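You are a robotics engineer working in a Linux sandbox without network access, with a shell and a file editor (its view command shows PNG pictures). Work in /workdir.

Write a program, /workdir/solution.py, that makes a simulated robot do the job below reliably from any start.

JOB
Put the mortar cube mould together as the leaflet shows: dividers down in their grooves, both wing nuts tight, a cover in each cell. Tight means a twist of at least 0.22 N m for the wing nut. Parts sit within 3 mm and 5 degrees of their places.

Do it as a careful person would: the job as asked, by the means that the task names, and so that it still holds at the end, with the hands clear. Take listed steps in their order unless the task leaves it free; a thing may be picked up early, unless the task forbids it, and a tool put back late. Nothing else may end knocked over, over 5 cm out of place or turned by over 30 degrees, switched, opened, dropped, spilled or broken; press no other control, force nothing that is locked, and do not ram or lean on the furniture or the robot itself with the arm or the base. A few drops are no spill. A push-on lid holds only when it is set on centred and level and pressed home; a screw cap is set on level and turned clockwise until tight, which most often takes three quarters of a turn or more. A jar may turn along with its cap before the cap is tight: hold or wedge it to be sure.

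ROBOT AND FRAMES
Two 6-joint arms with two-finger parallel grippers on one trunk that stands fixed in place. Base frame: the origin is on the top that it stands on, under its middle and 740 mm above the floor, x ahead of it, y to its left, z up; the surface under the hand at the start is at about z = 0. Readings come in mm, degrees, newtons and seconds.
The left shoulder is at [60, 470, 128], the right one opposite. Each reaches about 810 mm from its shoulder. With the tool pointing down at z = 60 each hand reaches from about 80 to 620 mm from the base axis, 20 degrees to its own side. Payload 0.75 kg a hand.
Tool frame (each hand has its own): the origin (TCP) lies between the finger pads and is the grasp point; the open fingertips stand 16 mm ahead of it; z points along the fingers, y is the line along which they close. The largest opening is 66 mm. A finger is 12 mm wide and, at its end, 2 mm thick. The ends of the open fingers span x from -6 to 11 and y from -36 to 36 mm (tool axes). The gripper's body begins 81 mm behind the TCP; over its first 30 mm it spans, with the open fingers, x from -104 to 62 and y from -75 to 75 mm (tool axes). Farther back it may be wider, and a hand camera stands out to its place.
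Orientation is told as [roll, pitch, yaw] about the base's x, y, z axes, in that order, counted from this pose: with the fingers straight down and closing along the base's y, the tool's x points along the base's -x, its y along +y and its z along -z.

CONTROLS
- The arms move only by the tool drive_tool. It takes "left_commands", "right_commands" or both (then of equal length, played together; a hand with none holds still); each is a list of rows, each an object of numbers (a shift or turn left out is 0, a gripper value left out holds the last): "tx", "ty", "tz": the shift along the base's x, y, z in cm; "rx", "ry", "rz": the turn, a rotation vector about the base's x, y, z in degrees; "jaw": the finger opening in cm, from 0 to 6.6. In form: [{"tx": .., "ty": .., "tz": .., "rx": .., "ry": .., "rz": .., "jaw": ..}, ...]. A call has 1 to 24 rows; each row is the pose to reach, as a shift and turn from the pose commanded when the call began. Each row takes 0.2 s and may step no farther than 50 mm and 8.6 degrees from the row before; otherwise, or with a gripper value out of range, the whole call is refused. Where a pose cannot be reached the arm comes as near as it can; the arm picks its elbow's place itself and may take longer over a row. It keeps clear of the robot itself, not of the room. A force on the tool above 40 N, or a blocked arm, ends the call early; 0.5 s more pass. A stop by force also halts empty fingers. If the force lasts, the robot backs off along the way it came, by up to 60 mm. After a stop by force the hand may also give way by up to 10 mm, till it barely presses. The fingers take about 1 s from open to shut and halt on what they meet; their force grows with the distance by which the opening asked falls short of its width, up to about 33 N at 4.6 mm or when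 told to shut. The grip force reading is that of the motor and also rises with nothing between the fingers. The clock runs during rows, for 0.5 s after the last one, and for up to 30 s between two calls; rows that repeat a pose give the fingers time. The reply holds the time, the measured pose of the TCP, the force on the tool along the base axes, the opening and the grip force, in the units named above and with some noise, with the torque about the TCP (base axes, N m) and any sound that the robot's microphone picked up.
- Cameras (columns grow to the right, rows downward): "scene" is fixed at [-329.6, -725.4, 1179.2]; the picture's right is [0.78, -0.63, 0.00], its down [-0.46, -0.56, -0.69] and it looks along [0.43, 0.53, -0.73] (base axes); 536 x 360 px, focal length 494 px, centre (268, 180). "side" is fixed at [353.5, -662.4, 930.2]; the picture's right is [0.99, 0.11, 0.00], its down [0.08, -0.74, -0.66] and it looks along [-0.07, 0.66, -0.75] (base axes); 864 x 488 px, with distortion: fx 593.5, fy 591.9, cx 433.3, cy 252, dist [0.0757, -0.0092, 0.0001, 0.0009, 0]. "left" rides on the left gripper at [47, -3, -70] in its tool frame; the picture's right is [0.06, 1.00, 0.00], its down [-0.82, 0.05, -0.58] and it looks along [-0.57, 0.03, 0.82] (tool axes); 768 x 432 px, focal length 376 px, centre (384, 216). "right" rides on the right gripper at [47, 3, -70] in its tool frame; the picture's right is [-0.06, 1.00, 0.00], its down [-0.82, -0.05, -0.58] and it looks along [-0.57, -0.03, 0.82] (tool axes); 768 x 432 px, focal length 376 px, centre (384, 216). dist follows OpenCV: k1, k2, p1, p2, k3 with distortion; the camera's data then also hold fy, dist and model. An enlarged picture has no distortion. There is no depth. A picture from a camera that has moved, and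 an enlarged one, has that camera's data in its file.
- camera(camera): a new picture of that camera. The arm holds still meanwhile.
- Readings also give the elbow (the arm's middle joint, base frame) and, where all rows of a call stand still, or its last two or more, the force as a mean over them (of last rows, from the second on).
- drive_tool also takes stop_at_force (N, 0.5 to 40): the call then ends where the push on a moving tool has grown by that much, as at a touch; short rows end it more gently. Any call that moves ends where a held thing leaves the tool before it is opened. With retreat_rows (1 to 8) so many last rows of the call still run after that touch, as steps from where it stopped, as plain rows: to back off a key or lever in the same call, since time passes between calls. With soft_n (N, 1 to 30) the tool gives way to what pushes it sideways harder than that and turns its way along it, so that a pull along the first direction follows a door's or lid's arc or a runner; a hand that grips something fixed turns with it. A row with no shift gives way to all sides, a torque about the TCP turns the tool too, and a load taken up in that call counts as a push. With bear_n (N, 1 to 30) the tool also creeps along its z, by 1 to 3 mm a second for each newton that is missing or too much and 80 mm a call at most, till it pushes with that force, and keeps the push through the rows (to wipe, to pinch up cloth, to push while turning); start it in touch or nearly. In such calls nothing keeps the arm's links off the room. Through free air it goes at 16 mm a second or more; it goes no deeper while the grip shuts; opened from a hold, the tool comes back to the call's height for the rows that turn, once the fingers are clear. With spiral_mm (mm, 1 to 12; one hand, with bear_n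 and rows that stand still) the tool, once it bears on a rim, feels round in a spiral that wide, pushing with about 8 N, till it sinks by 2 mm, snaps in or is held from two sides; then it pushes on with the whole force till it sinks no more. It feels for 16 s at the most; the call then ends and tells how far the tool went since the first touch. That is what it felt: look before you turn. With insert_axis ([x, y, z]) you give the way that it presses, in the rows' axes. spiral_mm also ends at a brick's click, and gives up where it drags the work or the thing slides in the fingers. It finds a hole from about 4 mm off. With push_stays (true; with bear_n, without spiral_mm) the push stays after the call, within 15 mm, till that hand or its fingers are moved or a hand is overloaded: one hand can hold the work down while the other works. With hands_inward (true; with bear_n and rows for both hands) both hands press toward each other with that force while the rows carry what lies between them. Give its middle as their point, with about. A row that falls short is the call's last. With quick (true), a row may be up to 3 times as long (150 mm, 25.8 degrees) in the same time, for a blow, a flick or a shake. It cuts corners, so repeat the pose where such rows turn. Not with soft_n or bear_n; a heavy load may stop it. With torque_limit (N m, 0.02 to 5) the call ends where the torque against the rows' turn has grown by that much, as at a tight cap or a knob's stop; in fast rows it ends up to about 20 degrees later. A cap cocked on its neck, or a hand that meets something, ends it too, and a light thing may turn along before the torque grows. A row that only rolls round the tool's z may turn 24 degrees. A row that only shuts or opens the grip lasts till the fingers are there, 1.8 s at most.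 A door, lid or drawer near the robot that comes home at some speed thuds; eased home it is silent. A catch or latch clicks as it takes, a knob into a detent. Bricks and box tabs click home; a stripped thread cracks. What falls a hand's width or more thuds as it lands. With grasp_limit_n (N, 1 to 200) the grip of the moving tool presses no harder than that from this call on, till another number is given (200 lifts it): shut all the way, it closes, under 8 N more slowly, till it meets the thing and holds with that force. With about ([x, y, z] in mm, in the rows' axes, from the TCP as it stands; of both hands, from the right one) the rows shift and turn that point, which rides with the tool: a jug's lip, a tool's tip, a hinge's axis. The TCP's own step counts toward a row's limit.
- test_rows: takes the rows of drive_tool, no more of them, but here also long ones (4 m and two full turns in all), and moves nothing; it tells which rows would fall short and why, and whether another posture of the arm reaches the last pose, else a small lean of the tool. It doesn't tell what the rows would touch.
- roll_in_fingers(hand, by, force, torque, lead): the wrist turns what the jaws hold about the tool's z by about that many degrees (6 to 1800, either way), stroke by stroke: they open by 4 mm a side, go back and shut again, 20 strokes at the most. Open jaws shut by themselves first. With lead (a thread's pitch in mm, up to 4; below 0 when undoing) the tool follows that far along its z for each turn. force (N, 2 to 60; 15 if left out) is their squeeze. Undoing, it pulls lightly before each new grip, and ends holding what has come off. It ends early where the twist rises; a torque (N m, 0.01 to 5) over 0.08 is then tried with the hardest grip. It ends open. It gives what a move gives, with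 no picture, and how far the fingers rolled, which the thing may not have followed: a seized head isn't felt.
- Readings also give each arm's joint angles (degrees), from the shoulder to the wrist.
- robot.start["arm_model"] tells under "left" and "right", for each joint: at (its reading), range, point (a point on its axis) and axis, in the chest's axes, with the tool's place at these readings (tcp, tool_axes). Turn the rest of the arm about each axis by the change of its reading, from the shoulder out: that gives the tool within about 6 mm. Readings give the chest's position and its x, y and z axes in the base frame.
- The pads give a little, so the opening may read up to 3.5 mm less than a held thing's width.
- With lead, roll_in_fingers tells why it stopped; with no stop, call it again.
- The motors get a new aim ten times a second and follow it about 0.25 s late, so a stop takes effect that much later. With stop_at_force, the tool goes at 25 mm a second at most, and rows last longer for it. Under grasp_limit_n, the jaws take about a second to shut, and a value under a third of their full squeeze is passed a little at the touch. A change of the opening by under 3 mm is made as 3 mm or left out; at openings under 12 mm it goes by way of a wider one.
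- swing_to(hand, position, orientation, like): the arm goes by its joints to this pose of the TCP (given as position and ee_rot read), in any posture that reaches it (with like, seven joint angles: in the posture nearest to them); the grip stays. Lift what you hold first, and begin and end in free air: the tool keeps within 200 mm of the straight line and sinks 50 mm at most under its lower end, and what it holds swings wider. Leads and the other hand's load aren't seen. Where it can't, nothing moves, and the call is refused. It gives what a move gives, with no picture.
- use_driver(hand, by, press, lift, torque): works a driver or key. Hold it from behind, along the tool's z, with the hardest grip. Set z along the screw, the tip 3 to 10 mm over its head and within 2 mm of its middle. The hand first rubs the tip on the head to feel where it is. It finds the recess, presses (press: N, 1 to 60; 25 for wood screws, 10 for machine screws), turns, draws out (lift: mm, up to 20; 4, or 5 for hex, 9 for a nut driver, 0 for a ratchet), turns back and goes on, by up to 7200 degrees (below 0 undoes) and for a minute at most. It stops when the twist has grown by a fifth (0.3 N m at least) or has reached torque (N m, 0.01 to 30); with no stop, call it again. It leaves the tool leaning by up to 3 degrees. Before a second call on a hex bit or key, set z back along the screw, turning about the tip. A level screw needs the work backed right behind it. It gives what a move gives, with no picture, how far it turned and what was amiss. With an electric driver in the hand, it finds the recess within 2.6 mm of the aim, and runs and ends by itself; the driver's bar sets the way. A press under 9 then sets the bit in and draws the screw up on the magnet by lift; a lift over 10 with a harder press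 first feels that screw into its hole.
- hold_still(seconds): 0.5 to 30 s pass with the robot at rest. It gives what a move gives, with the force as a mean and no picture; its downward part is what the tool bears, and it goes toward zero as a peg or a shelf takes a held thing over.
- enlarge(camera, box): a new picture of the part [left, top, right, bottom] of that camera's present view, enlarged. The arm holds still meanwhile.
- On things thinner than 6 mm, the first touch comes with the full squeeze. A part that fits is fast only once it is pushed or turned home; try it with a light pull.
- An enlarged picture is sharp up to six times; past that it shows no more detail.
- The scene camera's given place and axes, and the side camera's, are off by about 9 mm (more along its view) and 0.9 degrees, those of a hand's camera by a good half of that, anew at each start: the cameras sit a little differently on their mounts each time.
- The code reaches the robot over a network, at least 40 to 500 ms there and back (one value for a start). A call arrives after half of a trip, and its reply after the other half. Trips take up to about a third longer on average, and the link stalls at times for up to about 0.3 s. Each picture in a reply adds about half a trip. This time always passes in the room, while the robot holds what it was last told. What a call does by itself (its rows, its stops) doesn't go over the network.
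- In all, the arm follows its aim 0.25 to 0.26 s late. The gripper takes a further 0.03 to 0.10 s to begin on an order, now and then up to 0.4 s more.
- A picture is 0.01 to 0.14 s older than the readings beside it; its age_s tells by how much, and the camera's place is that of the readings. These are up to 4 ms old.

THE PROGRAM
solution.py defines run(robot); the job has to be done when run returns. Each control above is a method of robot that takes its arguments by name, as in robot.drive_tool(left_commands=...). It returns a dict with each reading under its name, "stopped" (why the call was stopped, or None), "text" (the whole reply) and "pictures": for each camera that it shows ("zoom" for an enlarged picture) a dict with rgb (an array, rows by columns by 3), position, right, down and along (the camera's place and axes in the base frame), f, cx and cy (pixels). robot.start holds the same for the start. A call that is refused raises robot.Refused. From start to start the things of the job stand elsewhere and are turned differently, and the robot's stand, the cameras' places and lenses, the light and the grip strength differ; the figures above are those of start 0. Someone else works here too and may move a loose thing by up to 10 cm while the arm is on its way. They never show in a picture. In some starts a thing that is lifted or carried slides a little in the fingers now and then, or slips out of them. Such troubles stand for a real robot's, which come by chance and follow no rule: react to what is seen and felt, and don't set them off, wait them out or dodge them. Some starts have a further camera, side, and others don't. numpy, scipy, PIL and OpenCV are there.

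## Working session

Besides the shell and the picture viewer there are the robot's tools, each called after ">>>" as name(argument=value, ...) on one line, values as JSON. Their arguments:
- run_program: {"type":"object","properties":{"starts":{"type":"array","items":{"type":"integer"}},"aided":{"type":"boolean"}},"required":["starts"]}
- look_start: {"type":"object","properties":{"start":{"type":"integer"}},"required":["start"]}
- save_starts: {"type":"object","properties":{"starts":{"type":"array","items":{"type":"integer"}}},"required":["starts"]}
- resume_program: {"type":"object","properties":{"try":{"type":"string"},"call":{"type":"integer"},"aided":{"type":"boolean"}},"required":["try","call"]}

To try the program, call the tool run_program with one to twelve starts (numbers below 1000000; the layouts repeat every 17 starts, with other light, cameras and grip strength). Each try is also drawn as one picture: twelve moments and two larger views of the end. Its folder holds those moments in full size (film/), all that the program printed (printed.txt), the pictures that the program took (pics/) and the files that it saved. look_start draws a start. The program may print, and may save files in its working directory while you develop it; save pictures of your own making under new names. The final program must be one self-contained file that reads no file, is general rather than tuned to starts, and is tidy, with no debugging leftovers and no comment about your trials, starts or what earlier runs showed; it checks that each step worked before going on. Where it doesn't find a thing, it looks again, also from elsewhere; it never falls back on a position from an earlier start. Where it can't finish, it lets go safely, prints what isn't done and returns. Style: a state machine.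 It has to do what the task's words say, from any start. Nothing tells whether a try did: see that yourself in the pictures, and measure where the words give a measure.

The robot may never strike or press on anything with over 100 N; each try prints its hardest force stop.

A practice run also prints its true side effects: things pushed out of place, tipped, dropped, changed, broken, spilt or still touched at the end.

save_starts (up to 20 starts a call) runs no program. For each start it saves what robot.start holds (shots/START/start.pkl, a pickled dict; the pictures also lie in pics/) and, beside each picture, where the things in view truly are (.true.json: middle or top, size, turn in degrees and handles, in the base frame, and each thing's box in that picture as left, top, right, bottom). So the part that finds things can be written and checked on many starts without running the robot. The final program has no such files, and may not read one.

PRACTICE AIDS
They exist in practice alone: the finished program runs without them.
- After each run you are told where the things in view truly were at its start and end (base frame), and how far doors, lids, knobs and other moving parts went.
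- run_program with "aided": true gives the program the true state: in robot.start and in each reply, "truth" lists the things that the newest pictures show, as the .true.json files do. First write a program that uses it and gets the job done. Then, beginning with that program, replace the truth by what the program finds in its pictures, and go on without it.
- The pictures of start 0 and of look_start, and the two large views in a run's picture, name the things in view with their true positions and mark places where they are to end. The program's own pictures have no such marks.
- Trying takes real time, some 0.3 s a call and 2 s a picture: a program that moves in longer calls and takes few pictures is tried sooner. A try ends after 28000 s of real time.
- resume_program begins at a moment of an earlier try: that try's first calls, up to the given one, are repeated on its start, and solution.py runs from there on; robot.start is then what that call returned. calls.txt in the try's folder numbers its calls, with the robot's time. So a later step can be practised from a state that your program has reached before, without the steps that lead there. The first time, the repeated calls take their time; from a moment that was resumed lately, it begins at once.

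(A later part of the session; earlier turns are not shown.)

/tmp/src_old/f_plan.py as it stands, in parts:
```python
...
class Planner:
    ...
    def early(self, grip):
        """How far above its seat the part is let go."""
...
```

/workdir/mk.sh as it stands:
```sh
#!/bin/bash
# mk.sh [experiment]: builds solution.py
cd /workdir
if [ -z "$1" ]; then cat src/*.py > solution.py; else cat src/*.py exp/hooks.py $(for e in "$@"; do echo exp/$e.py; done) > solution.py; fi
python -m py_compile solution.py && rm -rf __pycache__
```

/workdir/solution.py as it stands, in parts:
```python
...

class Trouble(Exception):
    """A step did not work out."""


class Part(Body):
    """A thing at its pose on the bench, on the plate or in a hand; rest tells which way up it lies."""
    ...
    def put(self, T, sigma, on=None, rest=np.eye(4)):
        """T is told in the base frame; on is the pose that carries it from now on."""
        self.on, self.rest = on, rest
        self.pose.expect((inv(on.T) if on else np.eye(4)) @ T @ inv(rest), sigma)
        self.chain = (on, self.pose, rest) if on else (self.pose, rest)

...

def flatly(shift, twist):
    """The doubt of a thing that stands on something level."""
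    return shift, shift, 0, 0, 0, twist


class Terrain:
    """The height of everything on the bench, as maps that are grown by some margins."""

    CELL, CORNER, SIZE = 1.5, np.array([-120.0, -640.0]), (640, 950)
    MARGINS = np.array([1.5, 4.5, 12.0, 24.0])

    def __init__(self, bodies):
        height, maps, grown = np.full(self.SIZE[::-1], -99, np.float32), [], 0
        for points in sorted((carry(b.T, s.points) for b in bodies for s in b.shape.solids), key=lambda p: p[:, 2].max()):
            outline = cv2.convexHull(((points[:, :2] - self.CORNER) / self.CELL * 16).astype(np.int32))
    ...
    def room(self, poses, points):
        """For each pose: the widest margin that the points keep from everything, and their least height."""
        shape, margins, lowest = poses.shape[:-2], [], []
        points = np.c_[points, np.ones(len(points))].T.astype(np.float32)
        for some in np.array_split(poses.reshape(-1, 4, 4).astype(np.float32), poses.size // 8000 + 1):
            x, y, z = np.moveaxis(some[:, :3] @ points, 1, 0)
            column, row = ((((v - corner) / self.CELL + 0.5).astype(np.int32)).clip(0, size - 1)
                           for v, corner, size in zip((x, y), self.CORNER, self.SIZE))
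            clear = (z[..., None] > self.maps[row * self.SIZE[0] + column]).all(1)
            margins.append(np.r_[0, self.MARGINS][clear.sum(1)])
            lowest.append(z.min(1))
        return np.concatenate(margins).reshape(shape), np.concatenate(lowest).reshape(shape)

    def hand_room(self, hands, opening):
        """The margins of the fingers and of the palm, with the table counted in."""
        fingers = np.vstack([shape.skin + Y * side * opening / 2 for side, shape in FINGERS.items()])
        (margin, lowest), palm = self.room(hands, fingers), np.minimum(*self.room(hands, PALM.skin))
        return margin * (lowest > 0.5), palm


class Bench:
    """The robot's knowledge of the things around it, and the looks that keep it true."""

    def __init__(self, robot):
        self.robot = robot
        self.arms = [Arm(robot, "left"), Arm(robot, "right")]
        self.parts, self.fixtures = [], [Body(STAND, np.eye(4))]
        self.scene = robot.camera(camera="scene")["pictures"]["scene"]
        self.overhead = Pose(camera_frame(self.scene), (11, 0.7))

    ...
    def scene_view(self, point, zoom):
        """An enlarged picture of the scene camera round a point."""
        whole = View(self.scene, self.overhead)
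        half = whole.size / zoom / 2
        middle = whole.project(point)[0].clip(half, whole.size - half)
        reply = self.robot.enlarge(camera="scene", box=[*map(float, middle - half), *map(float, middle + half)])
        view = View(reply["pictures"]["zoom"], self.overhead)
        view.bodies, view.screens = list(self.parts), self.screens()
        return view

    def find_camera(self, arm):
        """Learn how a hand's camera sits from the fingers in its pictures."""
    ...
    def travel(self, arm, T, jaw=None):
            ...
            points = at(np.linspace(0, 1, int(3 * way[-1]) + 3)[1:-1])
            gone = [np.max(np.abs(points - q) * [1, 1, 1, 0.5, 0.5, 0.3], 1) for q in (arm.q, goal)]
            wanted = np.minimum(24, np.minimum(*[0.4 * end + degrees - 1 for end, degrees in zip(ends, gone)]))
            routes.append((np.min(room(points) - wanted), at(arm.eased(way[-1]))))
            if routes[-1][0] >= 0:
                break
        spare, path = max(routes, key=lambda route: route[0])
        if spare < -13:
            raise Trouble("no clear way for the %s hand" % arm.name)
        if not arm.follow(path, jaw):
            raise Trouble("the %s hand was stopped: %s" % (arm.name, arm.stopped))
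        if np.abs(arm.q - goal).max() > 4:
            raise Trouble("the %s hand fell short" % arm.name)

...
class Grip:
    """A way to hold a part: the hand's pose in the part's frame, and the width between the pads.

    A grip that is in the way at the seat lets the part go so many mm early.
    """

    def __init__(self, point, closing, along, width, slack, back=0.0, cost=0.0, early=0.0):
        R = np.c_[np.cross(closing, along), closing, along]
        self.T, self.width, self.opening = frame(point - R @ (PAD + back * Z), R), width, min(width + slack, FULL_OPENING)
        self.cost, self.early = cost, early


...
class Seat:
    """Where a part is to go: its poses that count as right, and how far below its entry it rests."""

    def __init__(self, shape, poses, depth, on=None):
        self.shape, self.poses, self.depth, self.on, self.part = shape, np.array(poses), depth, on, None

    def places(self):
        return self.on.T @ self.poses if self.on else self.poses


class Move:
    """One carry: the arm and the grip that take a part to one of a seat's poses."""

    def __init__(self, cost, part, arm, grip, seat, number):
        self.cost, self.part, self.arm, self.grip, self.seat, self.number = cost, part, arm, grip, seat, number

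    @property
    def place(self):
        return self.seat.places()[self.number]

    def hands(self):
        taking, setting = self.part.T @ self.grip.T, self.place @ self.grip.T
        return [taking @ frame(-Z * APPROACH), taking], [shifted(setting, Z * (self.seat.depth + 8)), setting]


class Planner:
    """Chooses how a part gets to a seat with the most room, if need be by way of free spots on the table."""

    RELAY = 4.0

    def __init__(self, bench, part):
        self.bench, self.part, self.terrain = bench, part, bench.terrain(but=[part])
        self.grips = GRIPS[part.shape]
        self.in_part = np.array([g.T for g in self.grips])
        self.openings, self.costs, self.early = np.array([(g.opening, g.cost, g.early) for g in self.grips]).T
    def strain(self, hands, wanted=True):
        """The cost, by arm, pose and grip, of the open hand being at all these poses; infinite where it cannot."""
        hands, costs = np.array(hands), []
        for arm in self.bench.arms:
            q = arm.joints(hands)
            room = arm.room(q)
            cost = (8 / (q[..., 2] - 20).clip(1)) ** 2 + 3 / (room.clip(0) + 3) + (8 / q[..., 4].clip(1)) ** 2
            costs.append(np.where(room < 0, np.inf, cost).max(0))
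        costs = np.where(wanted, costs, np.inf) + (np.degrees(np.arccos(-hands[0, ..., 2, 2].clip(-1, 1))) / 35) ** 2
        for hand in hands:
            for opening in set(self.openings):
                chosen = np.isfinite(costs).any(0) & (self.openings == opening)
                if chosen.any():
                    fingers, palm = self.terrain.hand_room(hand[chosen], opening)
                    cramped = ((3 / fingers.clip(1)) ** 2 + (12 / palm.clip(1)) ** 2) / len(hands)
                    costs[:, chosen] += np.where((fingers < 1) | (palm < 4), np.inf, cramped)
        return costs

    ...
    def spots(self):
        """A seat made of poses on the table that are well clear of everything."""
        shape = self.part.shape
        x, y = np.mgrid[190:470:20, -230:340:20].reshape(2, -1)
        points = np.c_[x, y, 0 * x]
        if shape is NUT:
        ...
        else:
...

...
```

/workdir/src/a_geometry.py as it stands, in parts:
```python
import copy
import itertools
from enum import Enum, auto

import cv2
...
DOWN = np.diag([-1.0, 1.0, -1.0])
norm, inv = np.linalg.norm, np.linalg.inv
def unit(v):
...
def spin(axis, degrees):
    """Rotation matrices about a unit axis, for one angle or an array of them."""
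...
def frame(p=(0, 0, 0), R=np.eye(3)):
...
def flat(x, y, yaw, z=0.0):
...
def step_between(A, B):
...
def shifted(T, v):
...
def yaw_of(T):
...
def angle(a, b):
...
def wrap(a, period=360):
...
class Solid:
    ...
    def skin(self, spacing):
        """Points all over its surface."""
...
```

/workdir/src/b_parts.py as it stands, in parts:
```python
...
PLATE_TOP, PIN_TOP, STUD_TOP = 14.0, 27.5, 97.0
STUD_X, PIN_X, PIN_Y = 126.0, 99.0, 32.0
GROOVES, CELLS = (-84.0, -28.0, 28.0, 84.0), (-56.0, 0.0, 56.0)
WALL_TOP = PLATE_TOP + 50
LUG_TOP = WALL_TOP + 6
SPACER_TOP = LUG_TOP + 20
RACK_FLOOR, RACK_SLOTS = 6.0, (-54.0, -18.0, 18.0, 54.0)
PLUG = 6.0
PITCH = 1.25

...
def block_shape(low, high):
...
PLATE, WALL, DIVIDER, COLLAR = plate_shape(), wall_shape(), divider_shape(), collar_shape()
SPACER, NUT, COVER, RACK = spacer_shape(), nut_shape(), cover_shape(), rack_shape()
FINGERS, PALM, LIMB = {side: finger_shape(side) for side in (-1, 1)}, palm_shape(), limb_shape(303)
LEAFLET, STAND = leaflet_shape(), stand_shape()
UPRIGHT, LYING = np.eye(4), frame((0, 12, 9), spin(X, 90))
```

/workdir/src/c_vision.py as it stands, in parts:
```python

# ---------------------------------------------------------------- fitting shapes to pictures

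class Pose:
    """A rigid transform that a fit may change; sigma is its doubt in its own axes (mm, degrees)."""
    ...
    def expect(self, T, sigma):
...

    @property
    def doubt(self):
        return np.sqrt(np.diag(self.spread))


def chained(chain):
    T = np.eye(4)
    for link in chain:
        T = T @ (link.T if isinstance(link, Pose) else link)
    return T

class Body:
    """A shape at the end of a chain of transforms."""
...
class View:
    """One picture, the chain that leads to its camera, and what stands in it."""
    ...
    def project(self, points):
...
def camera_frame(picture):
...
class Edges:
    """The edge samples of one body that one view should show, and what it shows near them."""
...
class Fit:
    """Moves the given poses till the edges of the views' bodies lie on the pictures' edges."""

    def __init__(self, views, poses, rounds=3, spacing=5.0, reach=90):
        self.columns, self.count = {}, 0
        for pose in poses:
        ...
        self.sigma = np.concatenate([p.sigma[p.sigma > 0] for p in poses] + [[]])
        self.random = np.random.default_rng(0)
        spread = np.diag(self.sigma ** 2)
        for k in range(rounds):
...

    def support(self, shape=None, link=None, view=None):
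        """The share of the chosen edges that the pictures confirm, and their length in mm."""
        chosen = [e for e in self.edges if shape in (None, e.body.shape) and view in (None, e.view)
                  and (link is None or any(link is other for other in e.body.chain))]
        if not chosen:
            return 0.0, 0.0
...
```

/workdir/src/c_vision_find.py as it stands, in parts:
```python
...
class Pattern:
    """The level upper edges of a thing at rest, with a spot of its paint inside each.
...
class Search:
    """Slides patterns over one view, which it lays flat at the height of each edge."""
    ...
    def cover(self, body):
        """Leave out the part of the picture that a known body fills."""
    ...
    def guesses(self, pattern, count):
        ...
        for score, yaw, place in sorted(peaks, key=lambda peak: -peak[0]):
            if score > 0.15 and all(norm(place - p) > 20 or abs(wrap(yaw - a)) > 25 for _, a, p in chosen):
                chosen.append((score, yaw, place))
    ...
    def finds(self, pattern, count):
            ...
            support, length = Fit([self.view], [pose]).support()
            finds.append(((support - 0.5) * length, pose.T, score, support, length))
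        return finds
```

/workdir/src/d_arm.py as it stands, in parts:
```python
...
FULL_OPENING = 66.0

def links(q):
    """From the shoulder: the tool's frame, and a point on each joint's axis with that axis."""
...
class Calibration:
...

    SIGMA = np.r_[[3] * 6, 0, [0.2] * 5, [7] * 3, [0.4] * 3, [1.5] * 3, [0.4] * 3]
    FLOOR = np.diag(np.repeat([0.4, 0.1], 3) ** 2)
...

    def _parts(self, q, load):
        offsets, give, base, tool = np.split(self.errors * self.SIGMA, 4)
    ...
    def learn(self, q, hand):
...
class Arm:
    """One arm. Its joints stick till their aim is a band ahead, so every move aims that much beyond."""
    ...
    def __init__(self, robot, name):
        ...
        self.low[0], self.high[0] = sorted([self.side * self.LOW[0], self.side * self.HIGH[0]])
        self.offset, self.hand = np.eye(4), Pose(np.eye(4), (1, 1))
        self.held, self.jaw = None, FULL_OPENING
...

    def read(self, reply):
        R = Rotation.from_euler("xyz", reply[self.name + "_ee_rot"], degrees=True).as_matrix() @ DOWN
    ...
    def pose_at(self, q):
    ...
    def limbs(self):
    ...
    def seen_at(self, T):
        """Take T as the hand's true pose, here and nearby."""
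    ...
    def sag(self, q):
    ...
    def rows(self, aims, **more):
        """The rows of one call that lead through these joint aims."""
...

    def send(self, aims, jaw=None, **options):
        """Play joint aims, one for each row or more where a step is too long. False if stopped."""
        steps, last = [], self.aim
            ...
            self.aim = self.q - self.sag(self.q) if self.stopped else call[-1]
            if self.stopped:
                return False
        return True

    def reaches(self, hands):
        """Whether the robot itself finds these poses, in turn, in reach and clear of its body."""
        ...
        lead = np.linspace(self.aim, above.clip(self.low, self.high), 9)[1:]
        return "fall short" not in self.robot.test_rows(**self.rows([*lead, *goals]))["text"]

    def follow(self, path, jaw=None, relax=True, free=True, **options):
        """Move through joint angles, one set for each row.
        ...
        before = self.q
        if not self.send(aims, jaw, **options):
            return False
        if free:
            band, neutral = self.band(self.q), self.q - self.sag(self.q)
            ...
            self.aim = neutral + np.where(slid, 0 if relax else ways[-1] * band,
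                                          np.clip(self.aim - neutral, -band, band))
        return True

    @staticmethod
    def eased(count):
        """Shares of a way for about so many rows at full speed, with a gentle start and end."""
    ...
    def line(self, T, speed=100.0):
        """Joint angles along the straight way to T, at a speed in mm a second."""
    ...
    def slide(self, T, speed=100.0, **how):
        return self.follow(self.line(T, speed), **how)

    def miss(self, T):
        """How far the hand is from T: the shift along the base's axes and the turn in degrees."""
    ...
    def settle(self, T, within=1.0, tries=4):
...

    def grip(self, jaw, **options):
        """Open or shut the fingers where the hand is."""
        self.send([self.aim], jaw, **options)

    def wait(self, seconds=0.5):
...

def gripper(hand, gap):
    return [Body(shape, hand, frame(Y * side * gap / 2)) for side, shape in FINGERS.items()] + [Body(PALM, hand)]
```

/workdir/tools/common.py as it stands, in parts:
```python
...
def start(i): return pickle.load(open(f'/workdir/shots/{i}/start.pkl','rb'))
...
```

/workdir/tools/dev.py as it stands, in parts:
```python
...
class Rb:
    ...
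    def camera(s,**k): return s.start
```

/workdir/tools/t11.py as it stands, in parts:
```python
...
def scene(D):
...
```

```bash
cd /workdir && python - <<'E'
import re
def sub(f,a,b,n=1):
    s=open(f).read(); assert a in s,(f,a); open(f,'w').write(s.replace(a,b,n))
# vision
sub('src/c_vision.py','''        self.random = np.random.default_rng(0)
''','')
sub('src/c_vision.py','''    """Moves the given poses till the edges of the views' bodies lie on the pictures' edges."""
''','''    """Moves the given poses till the edges of the views' bodies lie on the pictures' edges."""

    random = np.random.default_rng(0)
''')
sub('src/c_vision.py','''    def support(self, shape=None, link=None, view=None):
        """The share of the chosen edges that the pictures confirm, and their length in mm."""
        chosen = [e for e in self.edges if shape in (None, e.body.shape) and view in (None, e.view)
                  and (link is None or any(link is other for other in e.body.chain))]
''','''    def support(self, bodies=None):
        """The share of the edges, of all bodies or of these, that the pictures confirm, and their length in mm."""
        chosen = [e for e in self.edges if bodies is None or e.body in bodies]
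''')
sub('src/c_vision_find.py','''            finds.append(((support - 0.5) * length, pose.T, score, support, length))
''','''            if support > 0.58 and score * support > 0.34:
                finds.append(((support - 0.5) * length, pose.T))
''')
sub('src/c_vision_find.py','if score > 0.15 and all(','if score > 0.35 and all(')
sub('src/c_vision.py','''def chained(chain):''','''def flatly(shift, twist):
    """The doubt of a thing that stands on something level."""
    return np.array([shift, shift, 0, 0, 0, twist])


def chained(chain):''')
sub('src/b_parts.py','''UPRIGHT, LYING = np.eye(4), frame((0, 12, 9), spin(X, 90))
''','''KIT = {PLATE: 1, COLLAR: 1, COVER: 3, RACK: 1, WALL: 2, NUT: 2, SPACER: 2, DIVIDER: 4}
UPRIGHT, LYING = np.eye(4), frame((0, 12, 9), spin(X, 90))
RESTS = {shape: [UPRIGHT] for shape in KIT} | {NUT: [UPRIGHT, LYING]}


def settled(shape, T):
    """The pose that a part takes when it is let go at T on the table, and the rest that it is then in."""
    rest = max(RESTS[shape], key=lambda rest: rest[2, :3] @ T[2, :3])
    level = T @ inv(rest)
    return flat(*level[:2, 3], yaw_of(level)) @ rest, rest
''')
sub('src/d_arm.py','''    SIGMA = np.r_[[3] * 6, 0, [0.2] * 5, [7] * 3, [0.4] * 3, [1.5] * 3, [0.4] * 3]''','''    SIGMA = np.r_[[3] * 6, 0, [0.2] * 5, 16, 16, 7, [0.4] * 3, [1.5] * 3, [0.4] * 3]''')
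sub('src/d_arm.py','''        return "fall short" not in self.robot.test_rows(**self.rows([*lead, *goals]))["text"]
''','''        verdict = self.robot.test_rows(**self.rows([*lead, *goals])).get(self.name + " hand would fall short", "")
        return all(int(row) <= len(lead) for row in re.findall(r"\\d+", verdict.split("(")[0]))
''')
sub('src/a_geometry.py','import itertools\n','import itertools\nimport re\n')
E
cat > src/e_bench.py <<'E'

# ---------------------------------------------------------------- what stands on the bench


class Part(Body):
    """A thing at its pose on the table, on another thing or in a hand; rest tells which way up it lies.

    A lost part keeps the pose where it was last thought to be.
    """

    def __init__(self, shape):
        self.shape, self.pose = shape, Pose(UPRIGHT, (0, 0))
        self.put(frame(X * 5000), (0, 0))
        self.lost, self.fitted = True, False

    def put(self, T, sigma, on=None, rest=UPRIGHT):
        """T is told in the base frame; on is the pose that carries it from now on."""
        self.on, self.rest = on, rest
        self.pose.expect((inv(on.T) if on else np.eye(4)) @ T @ inv(rest), sigma)
        self.chain = (on, self.pose, rest) if on else (self.pose, rest)

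    def lay(self, T, shift, twist):
        """Put it on the table under T, with so many mm and degrees of doubt."""
        T, rest = settled(self.shape, T)
        self.put(T, flatly(shift, twist), rest=rest)

    def doubt(self, shift, twist):
        """Its present doubt, but so many mm and degrees at least in the ways that it can move."""
        return np.maximum(self.pose.doubt, np.repeat([shift, twist], 3)) * (self.pose.sigma > 0)


class Terrain:
    """The height of everything on the bench, as maps that are grown by some margins."""

    CELL, CORNER, SIZE = 1.5, np.array([-120.0, -640.0]), (640, 950)
    MARGINS = np.array([1.5, 4.5, 12.0, 24.0])

    def __init__(self, bodies):
        height, maps, grown = np.full(self.SIZE[::-1], -99, np.float32), [], 0
        for points in sorted((carry(b.T, s.points) for b in bodies for s in b.shape.solids), key=lambda p: p[:, 2].max()):
            outline = cv2.convexHull(((points[:, :2] - self.CORNER) / self.CELL * 16).astype(np.int32))
            cv2.fillConvexPoly(height, outline, float(points[:, 2].max()), shift=4)
        for margin in self.MARGINS:
            across = 2 * round((margin - grown) / self.CELL) + 1
            height, grown = cv2.dilate(height, cv2.getStructuringElement(cv2.MORPH_ELLIPSE, (across, across))), margin
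            maps.append(height + 0.8 * margin)
        self.maps = np.stack(maps, -1).reshape(-1, len(maps))

    def room(self, poses, points):
        """For each pose: the widest margin that the points keep from everything, and their least height."""
        shape, margins, lowest = poses.shape[:-2], [], []
        points = np.c_[points, np.ones(len(points))].T.astype(np.float32)
        for some in np.array_split(poses.reshape(-1, 4, 4).astype(np.float32), poses.size // 8000 + 1):
            x, y, z = np.moveaxis(some[:, :3] @ points, 1, 0)
            column, row = ((((v - corner) / self.CELL + 0.5).astype(np.int32)).clip(0, size - 1)
                           for v, corner, size in zip((x, y), self.CORNER, self.SIZE))
            clear = (z[..., None] > self.maps[row * self.SIZE[0] + column]).all(1)
            margins.append(np.r_[0, self.MARGINS][clear.sum(1)])
            lowest.append(z.min(1))
        return np.concatenate(margins).reshape(shape), np.concatenate(lowest).reshape(shape)

    def hand_room(self, hands, opening):
        """The margins of the fingers and of the palm, with the table counted in."""
        margin, lowest = self.room(hands, finger_skin(opening))
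        return margin * (lowest > 0.5), np.minimum(*self.room(hands, PALM.skin))


class Bench:
    """The robot's knowledge of the things around it, and the looks that keep it true."""

    AREA = (30, -380), (680, 620)

    def __init__(self, robot):
        self.robot, self.arms = robot, [Arm(robot, "left"), Arm(robot, "right")]
        self.kit = [Part(shape) for shape, count in KIT.items() for _ in range(count)]
        (self.plate,), (rack,) = self.all(PLATE), self.all(RACK)
        for divider, x in zip(self.all(DIVIDER), RACK_SLOTS):
            divider.put(rack.T @ flat(x, 0, 0, RACK_FLOOR), (0.5, 1, 0.2, 0.2, 1, 0.5), rack.pose)
        self.leaflet, self.extent = None, np.array([(60.0, -200), (540, 575)])
        self.scene = robot.camera(camera="scene")["pictures"]["scene"]
        self.overhead = Pose(camera_frame(self.scene), (11, 0.7))

    def all(self, shape):
        return [p for p in self.kit if p.shape is shape]

    def group(self, part):
        """A part and what it carries."""
        return [part] + [p for p in self.kit if p.on is part.pose]

    def missing(self):
        """The lost parts, without those that are lost with what carries them."""
        lost = [p for p in self.kit if p.lost]
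        return [p for p in lost if not any(p.on is other.pose for other in lost)]

    def mark(self, part, lost):
        for member in self.group(part):
            member.lost = lost
        if not lost:
            self.take_in(part)

    def take_in(self, body):
        """Count the table as free up to where this body stands."""
        points = np.vstack([self.extent, carry(body.T, body.shape.points)[:, :2]])
        self.extent = np.array([points.min(0), points.max(0)])

    def fixtures(self):
        shift = np.mean([arm.calibration.shift for arm in self.arms], 0)
        return [Body(STAND, frame(shift))] + [self.leaflet] * bool(self.leaflet)

    def borders(self):
        """What may stand beyond the kit: the room's walls, and other work to the right."""
        right, (back, left) = self.extent[0, 1] - 18, self.extent[1] + 18
        foot = self.leaflet.T[0, 3] if self.leaflet else back
        blocks = [((-200, left, 0), (1000, 1000, 900)), ((back, -1000, 0), (1000, 1000, 900)),
                  ((150, -1000, 0), (back, right, 60)), ((150, -1000, 0), (back, right - 100, 100)),
                  ((foot, -1000, 0), (1000, right - 60, 300))]
        return [Body(block_shape(low, high), UPRIGHT) for low, high in blocks]

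    def terrain(self, but=None):
        away = [but] + [arm.held for arm in self.arms]
        return Terrain([p for p in self.kit if p not in away] + self.fixtures() + self.borders())

    def furnish(self, view, through=None):
        """Tell a view what stands in it; through is the arm whose camera it is."""
        view.bodies, view.screens = list(self.kit), self.fixtures()
        for arm in self.arms:
            hand = gripper(arm.hand, arm.gap)
            view.screens += hand[:2] if arm is through else hand + arm.limbs()
        return view

    def hand_view(self, arm):
        return self.furnish(View(self.robot.camera(camera=arm.name)["pictures"][arm.name], arm.hand, arm.mount), arm)

    def enlarged(self, low, high):
        return self.robot.enlarge(camera="scene", box=[*map(float, low), *map(float, high)])["pictures"]["zoom"]

    def scene_view(self, point, zoom):
        """An enlarged picture of the scene camera round a point."""
        whole = View(self.scene, self.overhead)
        half = whole.size / zoom / 2
        middle = whole.project(point)[0].clip(half, whole.size - half)
        return self.furnish(View(self.enlarged(middle - half, middle + half), self.overhead))

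    def overview(self):
        """All that the scene camera sees, put together from nine enlarged pictures."""
        third = np.array(self.scene["rgb"].shape[1::-1]) / 3
        tiles = [[self.enlarged(third * (i, j), third * (i + 1, j + 1)) for i in range(3)] for j in range(3)]
        rgb = np.vstack([np.hstack([tile["rgb"] for tile in row]) for row in tiles])
        return self.furnish(View(tiles[0][0] | {"rgb": rgb}, self.overhead))

    def discover(self, view, far=False):
        """Find lost parts in a view. From far off, a place where one was missed counts for nothing."""
        if not self.missing():
            return
        view.bodies = [p for p in self.kit if not p.lost]
        search = Search(view, *self.AREA)
        if far and not self.leaflet:
            for _, T in sorted(search.finds(Pattern([(LEAFLET, UPRIGHT)], 360), 2), key=lambda find: find[0])[-1:]:
                self.leaflet = Body(LEAFLET, T)
                self.take_in(self.leaflet)
                search.cover(self.leaflet)
        for shape in KIT:
            wanted = [p for p in self.missing() if p.shape is shape]
            missed, finds = [p.T[:3, 3] for p in wanted if far], []
            for rest in RESTS[shape] if wanted else ():
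                members = [(p.shape, rest @ inv(wanted[0].T) @ p.T) for p in self.group(wanted[0])]
                pattern = Pattern(members, shape.period if rest is UPRIGHT and len(members) == 1 else 360)
                finds += [(weight, T @ rest) for weight, T in search.finds(pattern, len(wanted) + 3)]
            for _, T in sorted(finds, key=lambda find: -find[0]):
                clear = all(Body(shape, T).distance(p) > -2 for p in self.kit if not p.lost)
                if wanted and clear and all(norm(T[:3, 3] - place) > 8 for place in missed):
                    part = min(wanted, key=lambda p: norm(p.T[:3, 3] - T[:3, 3]))
                    wanted.remove(part)
                    part.lay(T, 2.5, 2)
                    self.mark(part, False)
                    for member in self.group(part):
                        search.cover(member)

    def align_scene(self, views, free):
        """Fit the scene camera to the parts, or with free both to each other."""
        parts = [p for p in self.kit if not p.lost]
        loose = [p for p in parts if free and not p.on]
        for part in loose:
            part.lay(part.T, 12, 2)
        for view in views:
            view.bodies = parts
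        self.overhead.expect(self.overhead.T, (11, 0.7) if free else (5, 0.3))
        Fit(views, [self.overhead] + [p.pose for p in loose], rounds=4)
        for part in loose:
            part.lay(part.T, *((0.15, 0.1) if part is self.plate else (2.5, 1.5)))

    def look(self, arm, part=None, doubt=None, scene=False):
        """Fit the hand and the things in sight to new pictures; what they don't bear out counts as lost.

        A part that is asked for may be off by its given doubt or some times more. Gives the hand's view.
        """
        views = [self.hand_view(arm)]
        if scene:
            views.append(self.scene_view(carry(part.T, part.shape.middle), 4 if part.shape.radius > 80 else 6))
        shown = [p for p in self.kit if p is part or any(len(Edges(view, p, 12)) > 3 for view in views)]
        known = [p for p in shown if not p.lost]
        before = {p.pose: (p.pose.T, p.doubt(0.15, 0.1)) for p in shown}
        before[arm.hand] = arm.T, 1.5 * arm.calibration.doubt(arm.q) + np.repeat([0.5, 0.1], 3) * (1 + arm.load / 2)
        trials = []
        for more in (0, 1.5, 4):
            for pose, (T, sigma) in before.items():
                pose.expect(T, sigma + more * np.repeat([0.7, 0.15], 3) * (pose is arm.hand))
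            if part:
                part.pose.expect(part.pose.T, np.multiply(doubt, 1 + more))
            fit = Fit(views, list(before), rounds=3 if max(arm.hand.sigma) < 5 and not more else 4)
            shares = [fit.support(bodies)[0] for bodies in [known] + [[part]] * bool(part)]
            trials.append((np.mean(shares) - 0.012 * more, shares[0], {p: fit.support(self.group(p)) for p in shown},
                           {pose: (pose.T, pose.spread) for pose in before}))
            if min(shares) > 0.7 or not known:
                break
        _, share, supports, after = max(trials, key=lambda trial: trial[0])
        for pose, (T, spread) in after.items():
            pose.T, pose.spread = T, spread
        sure = share > 0.5
        for p, (support, length) in supports.items():
            if support < 0.5 or not sure:
                p.pose.expect(*before[p.pose])
            if p is part:
                self.mark(p, support < 0.5)
            elif not p.on and length > 100 and (support > 0.65 if p.lost else support < 0.3 and arm.calibration.sightings):
                self.mark(p, not p.lost)
        hand = arm.hand.T if sure else arm.T
        if sure and not arm.held and arm.hand.doubt[3:].max() < 0.2:
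            arm.calibration.learn(arm.q, arm.hand)
        arm.seen_at(hand)
        return views[0]

    def route(self, arm, goal, jaw=None):
        """Take the hand, and what it holds, to these joint angles over everything in the way."""
        terrain, routes = self.terrain(), []
        points = [finger_skin(max(arm.gap, jaw or 0)), PALM.skin]
        if arm.held:
            points.append(carry(chained(arm.held.chain[1:]), arm.held.shape.skin))

        def room(q):
            margin, lowest = terrain.room(arm.pose_at(q), np.vstack(points))
            return np.minimum(margin, lowest / 2 - 6)

        ends = room(np.array([arm.q, goal]))
        for lift, fold in ((0, 0), (6, 0), (12, 0), (20, 0), (20, 12), (30, 0), (35, 20)):
            high = np.array([0, -lift, fold, 0, lift - fold, 0])
            marks = np.array([arm.q, *np.clip([arm.q + high, goal + high], arm.low, arm.high), goal])
            way = np.r_[0, np.cumsum(np.max(np.abs(np.diff(marks, axis=0)) / arm.JOINT_STEP, 1) + 1e-6)]

            def at(shares):
                return np.array([np.interp(shares * way[-1], way, column) for column in marks.T]).T

            passed = at(np.linspace(0, 1, int(3 * way[-1]) + 3)[1:-1])
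            gone = [np.max(np.abs(passed - q) * [1, 1, 1, 0.5, 0.5, 0.3], 1) for q in (arm.q, goal)]
            wanted = np.min([min(end, 0.4 * end) + degrees - 1 for end, degrees in zip(ends, gone)], 0).clip(max=24)
            routes.append((np.min(room(passed) - wanted), at(arm.eased(way[-1]))))
            if routes[-1][0] >= 0:
                break
        spare, path = max(routes, key=lambda route: route[0])
        if spare < -13:
            raise Trouble("no clear way for the %s hand" % arm.name)
        arm.follow(path, jaw)
        if np.abs(arm.q - goal).max() > 4:
            raise Trouble("the %s hand fell short" % arm.name)

    def park(self, but=None):
        """Take the arms out of each other's way and out of the scene camera's view."""
        for arm in self.arms:
            if arm is not but and np.abs(arm.q - arm.parked).max() > 4:
                self.route(arm, arm.parked)

    def travel(self, arm, T, jaw=None):
        self.park(but=arm)
        self.route(arm, arm.joints(T), jaw)

    def gaze(self, arms, point, roll=0, distance=330):
        """Bring the camera of one of these arms to face a point, and give that arm; None where none can."""
        terrain = self.terrain()
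        for tilt, arm in itertools.product((0, -20, 20, -35, 35), arms):
            x, y, _ = point - arm.shoulder
            R = spin(Z, np.degrees(np.arctan2(y, x))) @ spin(Y, -tilt) @ spin(Z, roll) @ DOWN
            T = frame(point - R @ carry(arm.mount.T, Z * distance), R)
            if arm.room(arm.joints(T)) > 3 and min(terrain.hand_room(T, FULL_OPENING)) >= 24 and arm.reaches([T]):
                self.travel(arm, T, FULL_OPENING)
                return arm
E
cat > src/g_plan.py <<'E'

# ---------------------------------------------------------------- how to take a part and where to put it

PAD = np.array([4.0, 0, 8])
APPROACH = 45.0


class Grip:
    """A way to hold a part: the hand's pose in the part's frame, and the width between the pads.

    A grip that is in the way at the seat lets the part go so many mm early.
    """

    def __init__(self, point, closing, along, width, slack, back=0.0, cost=0.0, early=0.0):
        R = np.c_[np.cross(closing, along), closing, along]
        self.T, self.width, self.opening = frame(point - R @ (PAD + back * Z), R), width, min(width + slack, FULL_OPENING)
        self.cost, self.early = cost, early


def grips_of(shape):
    def family(point, closings, width, slack, tilts=range(-50, 51, 10), along=-Z, **more):
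        return [Grip(np.array(point, float), closing, spin(closing, tilt) @ along, width, slack, **more)
                for closing in closings for tilt in tilts]

    def around(step):
        return spin(Z, np.arange(0, 360, step)) @ X

    if shape is WALL:
        return family((0, 0, 34), (Y, -Y), 14, 16)
    if shape is DIVIDER:
        return family((0, 0, 39), (X, -X), 6, 13) + family((0, 0, 43), (Y, -Y), 57, 9, cost=2.5, early=18)
    if shape is COLLAR:
        return [g for side in (-1, 1) for g in family((0, side * 31.45, 12), (Y, -Y), 4, 16)]
    if shape is SPACER:
        return family((0, 0, 12), around(30), 22, 16)
    if shape is COVER:
        return family((0, 0, 31), around(30), 20, 18)
    return family((0, 0, 19), (X, -X), 44, 14, range(-120, 121, 10), back=2.5) + [
        g for along in (Y, -Y) for g in family((0, 0, 6.5), (Z, -Z), 13, 14, range(-30, 31, 10), along, back=4, cost=2)]


GRIPS = {shape: grips_of(shape) for shape in (WALL, DIVIDER, COLLAR, SPACER, COVER, NUT)}


class Seat:
    """Where a part is to go: its poses that count as right, and how far below its entry it rests."""

    def __init__(self, shape, poses, depth, on=None):
        self.shape, self.poses, self.depth, self.on, self.part = shape, np.array(poses), depth, on, None

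    def places(self):
        return self.on.T @ self.poses if self.on else self.poses

    def takes(self, part):
        """Count the part as fitted if it stands here, and tell whether it does."""
        T = inv(self.on.T) @ part.T
        pose = min(self.poses, key=lambda pose: abs(wrap(yaw_of(T) - yaw_of(pose))))
        off = step_between(pose, T)
        twist = abs(off[5]) if self.shape not in (SPACER, NUT) else 0
        part.fitted = not part.lost and norm(off[:2]) < 3 and abs(off[2]) < 2.5 and norm(off[3:5]) < 4.5 and twist < 5
        self.part = part if part.fitted else None
        if part.fitted:
            part.put(self.on.T @ flat(*T[:2, 3], yaw_of(T), pose[2, 3]), flatly(0.3, 0.3), self.on)
        return part.fitted


def leaflet_steps(plate):
    """The seats on the plate, step by step."""
    def seats(shape, places, z, top, step):
        return [Seat(shape, [flat(x, 0, yaw, z) for yaw in range(0, 360, step)], top - z, plate.pose) for x in places]

    studs = (STUD_X, -STUD_X)
    return [[Seat(WALL, [flat(0, y, yaw, PLATE_TOP)], PIN_TOP - PLATE_TOP, plate.pose) for y, yaw in ((PIN_Y, 0), (-PIN_Y, 180))],
            seats(DIVIDER, GROOVES, PLATE_TOP, WALL_TOP, 180),
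            seats(COLLAR, [0], WALL_TOP, STUD_TOP, 180),
            seats(SPACER, studs, LUG_TOP, STUD_TOP, 15),
            seats(NUT, studs, THREAD_TOP, THREAD_TOP + 2, 15),
            seats(COVER, CELLS, WALL_TOP - PLUG, WALL_TOP + 20, 90)]


class Move:
    """One carry: the arm and the grip that take a part to one of a seat's poses."""

    def __init__(self, cost, part, arm, grip, seat, number):
        self.cost, self.part, self.arm, self.grip, self.seat, self.number = cost, part, arm, grip, seat, number

    @property
    def place(self):
        return self.seat.places()[self.number]

    @property
    def off(self):
        """Where the part is, from its place along the base's axes."""
        return self.part.T[:3, 3] - self.place[:3, 3]

    def taking(self, back=0.0):
        return self.part.T @ self.grip.T @ frame(-Z * back)

    def setting(self, height, aside=(0, 0)):
        """The hand's pose that has the part so high over its place."""
        hold = inv(chained(self.part.chain[1:])) if self.arm.held else self.grip.T
        return shifted(self.place, np.r_[aside, height]) @ hold

    def in_reach(self):
        taking = self.arm.held or self.arm.reaches([self.taking(APPROACH), self.taking()])
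        return taking and self.arm.reaches([self.setting(self.seat.depth + 10), self.setting(self.grip.early)])


class Planner:
    """Chooses how a part gets to a seat with the most room, if need be by way of free spots on the table."""

    RELAY = 4.0

    def __init__(self, bench, part, carry=None):
        """With carry, the Move that has the part in hand, it goes on from the hold that the hand has."""
        self.bench, self.part, self.terrain = bench, part, bench.terrain(but=part)
        self.grips = list(GRIPS[part.shape])
        if carry:
            self.grips.append(copy.copy(carry.grip))
            self.grips[-1].T = inv(part.T) @ carry.arm.T
        self.in_part = np.array([g.T for g in self.grips])
        self.openings, self.costs, self.early = np.array([(g.opening, g.cost, g.early) for g in self.grips]).T
        if carry:
            self.start = np.full((2, 1, len(self.grips)), np.inf)
            self.start[bench.arms.index(carry.arm), 0, -1] = 0
        else:
            self.start = self.taking(part.T[None])
        self.spare = None

    def strain(self, hands, wanted=True):
        """The cost, by arm, pose and grip, of the open hand being at all these poses; infinite where it cannot."""
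        hands, costs = np.array(hands), []
        for arm in self.bench.arms:
            q = arm.joints(hands)
            room = arm.room(q)
            cost = (8 / (q[..., 2] - 20).clip(1)) ** 2 + 3 / (room.clip(0) + 3) + (8 / q[..., 4].clip(1)) ** 2
            costs.append(np.where(room < 0, np.inf, cost).max(0))
        costs = np.where(wanted, costs, np.inf) + (np.degrees(np.arccos(-hands[0, ..., 2, 2].clip(-1, 1))) / 35) ** 2
        for hand in hands:
            for opening in set(self.openings):
                chosen = np.isfinite(costs).any(0) & (self.openings == opening)
                if chosen.any():
                    fingers, palm = self.terrain.hand_room(hand[chosen], opening)
                    cramped = ((3 / fingers.clip(1)) ** 2 + (12 / palm.clip(1)) ** 2) / len(hands)
                    costs[:, chosen] += np.where((fingers < 1) | (palm < 4), np.inf, cramped)
        return costs

    def taking(self, poses):
        hands = poses[:, None] @ self.in_part
        return self.costs + self.strain([hands @ frame(-Z * back) for back in (0, 20, APPROACH)])

    def setting(self, seat, wanted=True):
        hands = seat.places()[:, None] @ self.in_part
        low = shifted(hands, np.outer(self.early * bool(seat.on), Z))
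        return self.strain([low, shifted(hands, Z * (seat.depth + 8)), low @ frame(-Z * 30)], wanted)

    def spots(self):
        """A seat made of poses on the table that are well clear of everything."""
        shape = self.part.shape
        x, y = np.mgrid[190:470:20, -230:340:20].reshape(2, -1)
        points = np.c_[x, y, 0 * x]
        rests = [LYING] + [frame(Z * 3, spin(X, lean)) for lean in (-20, 20)] if shape is NUT else [UPRIGHT]
        poses = frame(points)[:, None] @ frame(R=spin(Z, np.arange(0, 360, 30)))
        free = self.terrain.room(poses, np.vstack([shape.points, shape.skin[::3]]) * [1, 1, 0])[0] >= 12
        ring = np.vstack([r * spin(Z, np.arange(0, 360, 15)) @ X + Z * r / 2 for r in (25, 50, 80, 110)])
        openness = sum(self.terrain.room(frame(points), piece)[0] for piece in np.split(ring, 16))
        worth, chosen = np.where(free.any(1), openness - norm(points - [280, 0, 0], axis=1) / 5, -np.inf), []
        for _ in range(4):
            best = np.argmax(worth)
            if np.isfinite(worth[best]):
                chosen += [T @ rest for T in poses[best][free[best]] for rest in rests]
            worth[norm(points - points[best], axis=1) < 90] = -np.inf
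        return Seat(shape, chosen, 6)

    def options(self, seats, relay):
        """Seats that the part may go to next, with the costs from there on by arm, pose and grip."""
        options = [(seat, self.setting(seat, relay or np.isfinite(self.start))) for seat in seats]
        if relay and len((spots := self.spots()).poses):
            by_spot = setting = self.setting(spots)
            if seats:
                retaking = self.taking(np.array([settled(spots.shape, T)[0] for T in spots.poses]))
                onward = np.min([costs.min(1, keepdims=True) for _, costs in options], 0)
                for _ in range(2):
                    by_spot = setting + self.RELAY + (retaking + onward).min((0, 2))[:, None]
                    onward = np.minimum(onward, by_spot.min(1, keepdims=True))
            options.append((spots, by_spot))
        return options

    def moves(self, seats, relay):
        """The cheapest few Moves toward these seats; with no seats, just to the table."""
        moves = []
        for seat, costs in self.options(seats, relay):
            costs = costs + self.start
            for index in np.argsort(costs, None)[:40]:
                arm, number, grip = np.unravel_index(index, costs.shape)
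                if np.isfinite(costs.flat[index]):
                    moves.append(Move(costs.flat[index], self.part, self.bench.arms[arm], self.grips[grip], seat, number))
        return moves
E
sed -i '/self.spare = None/d' src/g_plan.py
cat > src/h_wrench.py <<'E'

# ---------------------------------------------------------------- turning a wing nut


class Wrench:
    """Open fingers that stand astride a nut's wings and turn it by rolling, half a turn for each stroke."""

    GAP, PLAY, LIFT = 29.0, 55.0, 28.0
    TIGHT = 0.5
    ROLL = np.eye(6)[5]

    def __init__(self, bench, seat):
        self.bench, self.seat, self.nut, self.turned = bench, seat, seat.part, 0.0
        self.place(yaw_of(self.nut.pose.T))

    def place(self, yaw):
        """Put the nut on its stud, as far down as it has been turned."""
        z = max(THREAD_TOP - self.turned / 360 * PITCH, SPACER_TOP)
        self.nut.put(self.seat.on.T @ flat(*self.seat.poses[0, :2, 3], yaw, z), (0.2, 0.2, 0.5, 0, 0, 10), self.seat.on)

    def joints(self, arm, axis, rolls, lift=0.0):
        across = unit(np.cross(axis, X))
        R = np.c_[np.cross(across, axis), across, axis] @ spin(Z, [0, 180])
        q = arm.joints(frame(self.nut.T[:3, 3] + Z * (17 + lift) - 8 * axis, R)).mean(0)
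        return q + np.multiply.outer(np.asarray(rolls) - q[5], self.ROLL)

    def stance(self):
        """The arm, the tool's axis and the span of rolls that leave the most room."""
        terrain, rolls, stances = self.bench.terrain(but=self.nut), np.arange(-162.0, 163, 6), []
        axes = [-Z] + [spin(way, tilt) @ -Z for tilt in (7, 14, 21, 28) for way in spin(Z, np.arange(0, 360, 30)) @ X]
        for arm, axis in itertools.product(self.bench.arms, axes):
            q = np.array([self.joints(arm, axis, rolls, lift) for lift in (0, self.LIFT)])
            room = arm.room(q * (1 - self.ROLL)).min()
            if room > 1:
                fingers, palm = terrain.hand_room(arm.pose_at(q), self.GAP)
                runs, count = ndimage.label(((fingers > 1) & (palm > 10)).all(0))
                span = max((rolls[runs == k + 1] for k in range(count)), key=len, default=[0])
                if np.ptp(span) >= 215:
                    cost = (angle(axis, -Z) / 15) ** 2 + 6 / (room + 1) + (360 - np.ptp(span)) / 100
                    stances.append((cost, arm, axis, span[0], span[-1]))
        if not stances:
            raise Trouble("no room to turn a wing nut")
        return min(stances, key=lambda stance: stance[0])[1:]

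    def stroke(self, by=180.0):
        """Turn the nut on by up to so many degrees. True once it is tight."""
        bench, nut = self.bench, self.nut
        arm, axis, low, high = self.stance()
        low = max(low, high - 300)

        def hand(roll, lift):
            return arm.pose_at(self.joints(arm, axis, roll, lift))

        def square(least):
            """The first roll from least on at which the wings run midway between the fingers."""
            rolls = least + np.arange(0, 180, 2)
            return rolls[np.argmin(np.abs(hand(rolls, 0)[:, :3, 1] @ nut.T[:3, 0]))]

        free = square(low - 30)
        bench.travel(arm, hand(max(free + 15, low), self.LIFT), self.GAP)
        bench.look(arm, nut, (0.4, 0.4, 1, 0, 0, 12))
        if nut.lost or norm(nut.pose.T[:2, 3] - self.seat.poses[0, :2, 3]) > 3:
            raise Trouble("a wing nut is not seen on its stud")
        self.place(yaw_of(nut.pose.T))
        free = square(np.clip(free - 90, low - 38, high - 250 if high - low > 212 else low - 38))
        entry = max(free + 15, low)
        arm.slide(hand(entry, 20), 60)
        arm.settle(hand(entry, 20), 1.2, 2)
        arm.slide(hand(entry, 0), 50, free=False)
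        if arm.miss(hand(entry, 0))[0][2] < -4:
            raise Trouble("the fingers came down on a wing")
        tight = self.roll(arm, min(free + self.PLAY + by, high))
        turned = max(arm.q[5] - free - self.PLAY, 0)
        self.turned += turned
        self.place(yaw_of(nut.pose.T) - turned)
        arm.send([arm.aim - 20 * self.ROLL])
        arm.slide(hand(arm.q[5], self.LIFT), 100)
        return tight

    def roll(self, arm, end):
        """Roll on to this reading of the last joint, the last bit by small steps. True where the nut holds."""
        def twist():
            return -arm.torque @ arm.T[:3, 2]

        if twist() < 0.25:
            arm.send([arm.aim + (end - arm.q[5]) * self.ROLL], expect_stop=True, torque_limit=0.3)
        while (arm.stopped or twist() > 0.25 or end - arm.q[5] > 6) and arm.q[5] < end + 2:
            arm.send([arm.aim + 3 * self.ROLL])
            arm.wait()
            if twist() > self.TIGHT:
                return True
            if arm.aim[5] - arm.q[5] > 12:
                raise Trouble("the wrist does not roll on")
        return False
E
cat > src/i_job.py <<'E'

# ---------------------------------------------------------------- the job


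class State(Enum):
    SURVEY = auto()
    CALIBRATE = auto()
    CHOOSE = auto()
    SEEK = auto()
    REACH = auto()
    GRASP = auto()
    CARRY = auto()
    INSERT = auto()
    RELEASE = auto()
    TIGHTEN = auto()
    RECOVER = auto()
    INSPECT = auto()
    DONE = auto()


class Job:
    """The state machine. Each state is the method of its name, which gives the next state."""

    PATIENCE = 12
    RUN_DOWN = 1750.0

    def __init__(self, robot):
        self.robot, self.bench = robot, Bench(robot)
        self.steps = leaflet_steps(self.bench.plate)
        self.move, self.wrenches, self.tightened = None, [], 0
        self.setbacks, self.failed, self.sought = 0, [], []
        self.surveyed = self.inspected = False

    def run(self):
        state = State.SURVEY
        while state is not State.DONE:
            try:
                state = getattr(self, state.name.lower())()
            except (Trouble, self.robot.Refused) as trouble:
                print("%s: %s" % (state.name.lower(), trouble))
                self.setbacks += 1
                state = State.RECOVER if self.setbacks < self.PATIENCE + 5 else State.DONE
        self.finish()

    @property
    def open_seats(self):
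        """The empty seats of the first step that has any."""
        return next((empty for step in self.steps if (empty := [s for s in step if not s.part])), [])

    @property
    def tight(self):
        return self.tightened == 3

    def progress(self):
        self.setbacks, self.failed, self.sought = 0, [], []

    def survey(self):
        """Find the kit with the scene camera."""
        bench = self.bench
        for arm in bench.arms:
            arm.find_camera()
        bench.park()
        view = bench.overview()
        bench.discover(view, far=True)
        bench.align_scene([view], free=True)
        bench.discover(view, far=True)
        self.surveyed = True
        return State.CHOOSE

    def calibrate(self):
        """Learn where a hand truly is from looks at the kit in many postures."""
        bench = self.bench
        arm = next(arm for arm in bench.arms if not arm.calibration.ready)
        plate = np.array([330.0, 80, 0]) if bench.plate.lost else bench.plate.T[:3, 3]
        side = np.array([360, 100 + 290 * arm.side, 0])
        for share, roll, distance in ((0, 0, 330), (0.5, -50, 330), (1, 0, 330), (0, 70, 280), (1, 140, 280),
                                      (0, -70, 260), (1, -130, 260)):
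            if bench.gaze([arm], plate + share * (side - plate), roll, distance):
                view = bench.look(arm)
                if arm.calibration.sightings:
                    bench.discover(view)
        if not arm.calibration.ready:
            raise Trouble("the %s hand's pictures do not fit the kit" % arm.name)
        bench.park()
        bench.align_scene([bench.scene_view(plate, zoom) for zoom in (2.5, 5)], free=False)
        return State.CHOOSE

    def choose(self):
        """Decide what is to be done next."""
        bench, seats = self.bench, self.open_seats
        if self.setbacks >= self.PATIENCE:
            return State.DONE
        if not self.surveyed:
            return State.SURVEY
        if not all(arm.calibration.ready for arm in bench.arms):
            return State.CALIBRATE
        if any(part not in self.sought for part in bench.missing()):
            return State.SEEK
        if not seats:
            return State.DONE if self.inspected else State.INSPECT
        if seats[0].shape is COVER and not self.tight:
            return State.TIGHTEN
        parts = [p for p in bench.all(seats[0].shape) if not (p.fitted or p.lost or bench.plate.lost)]
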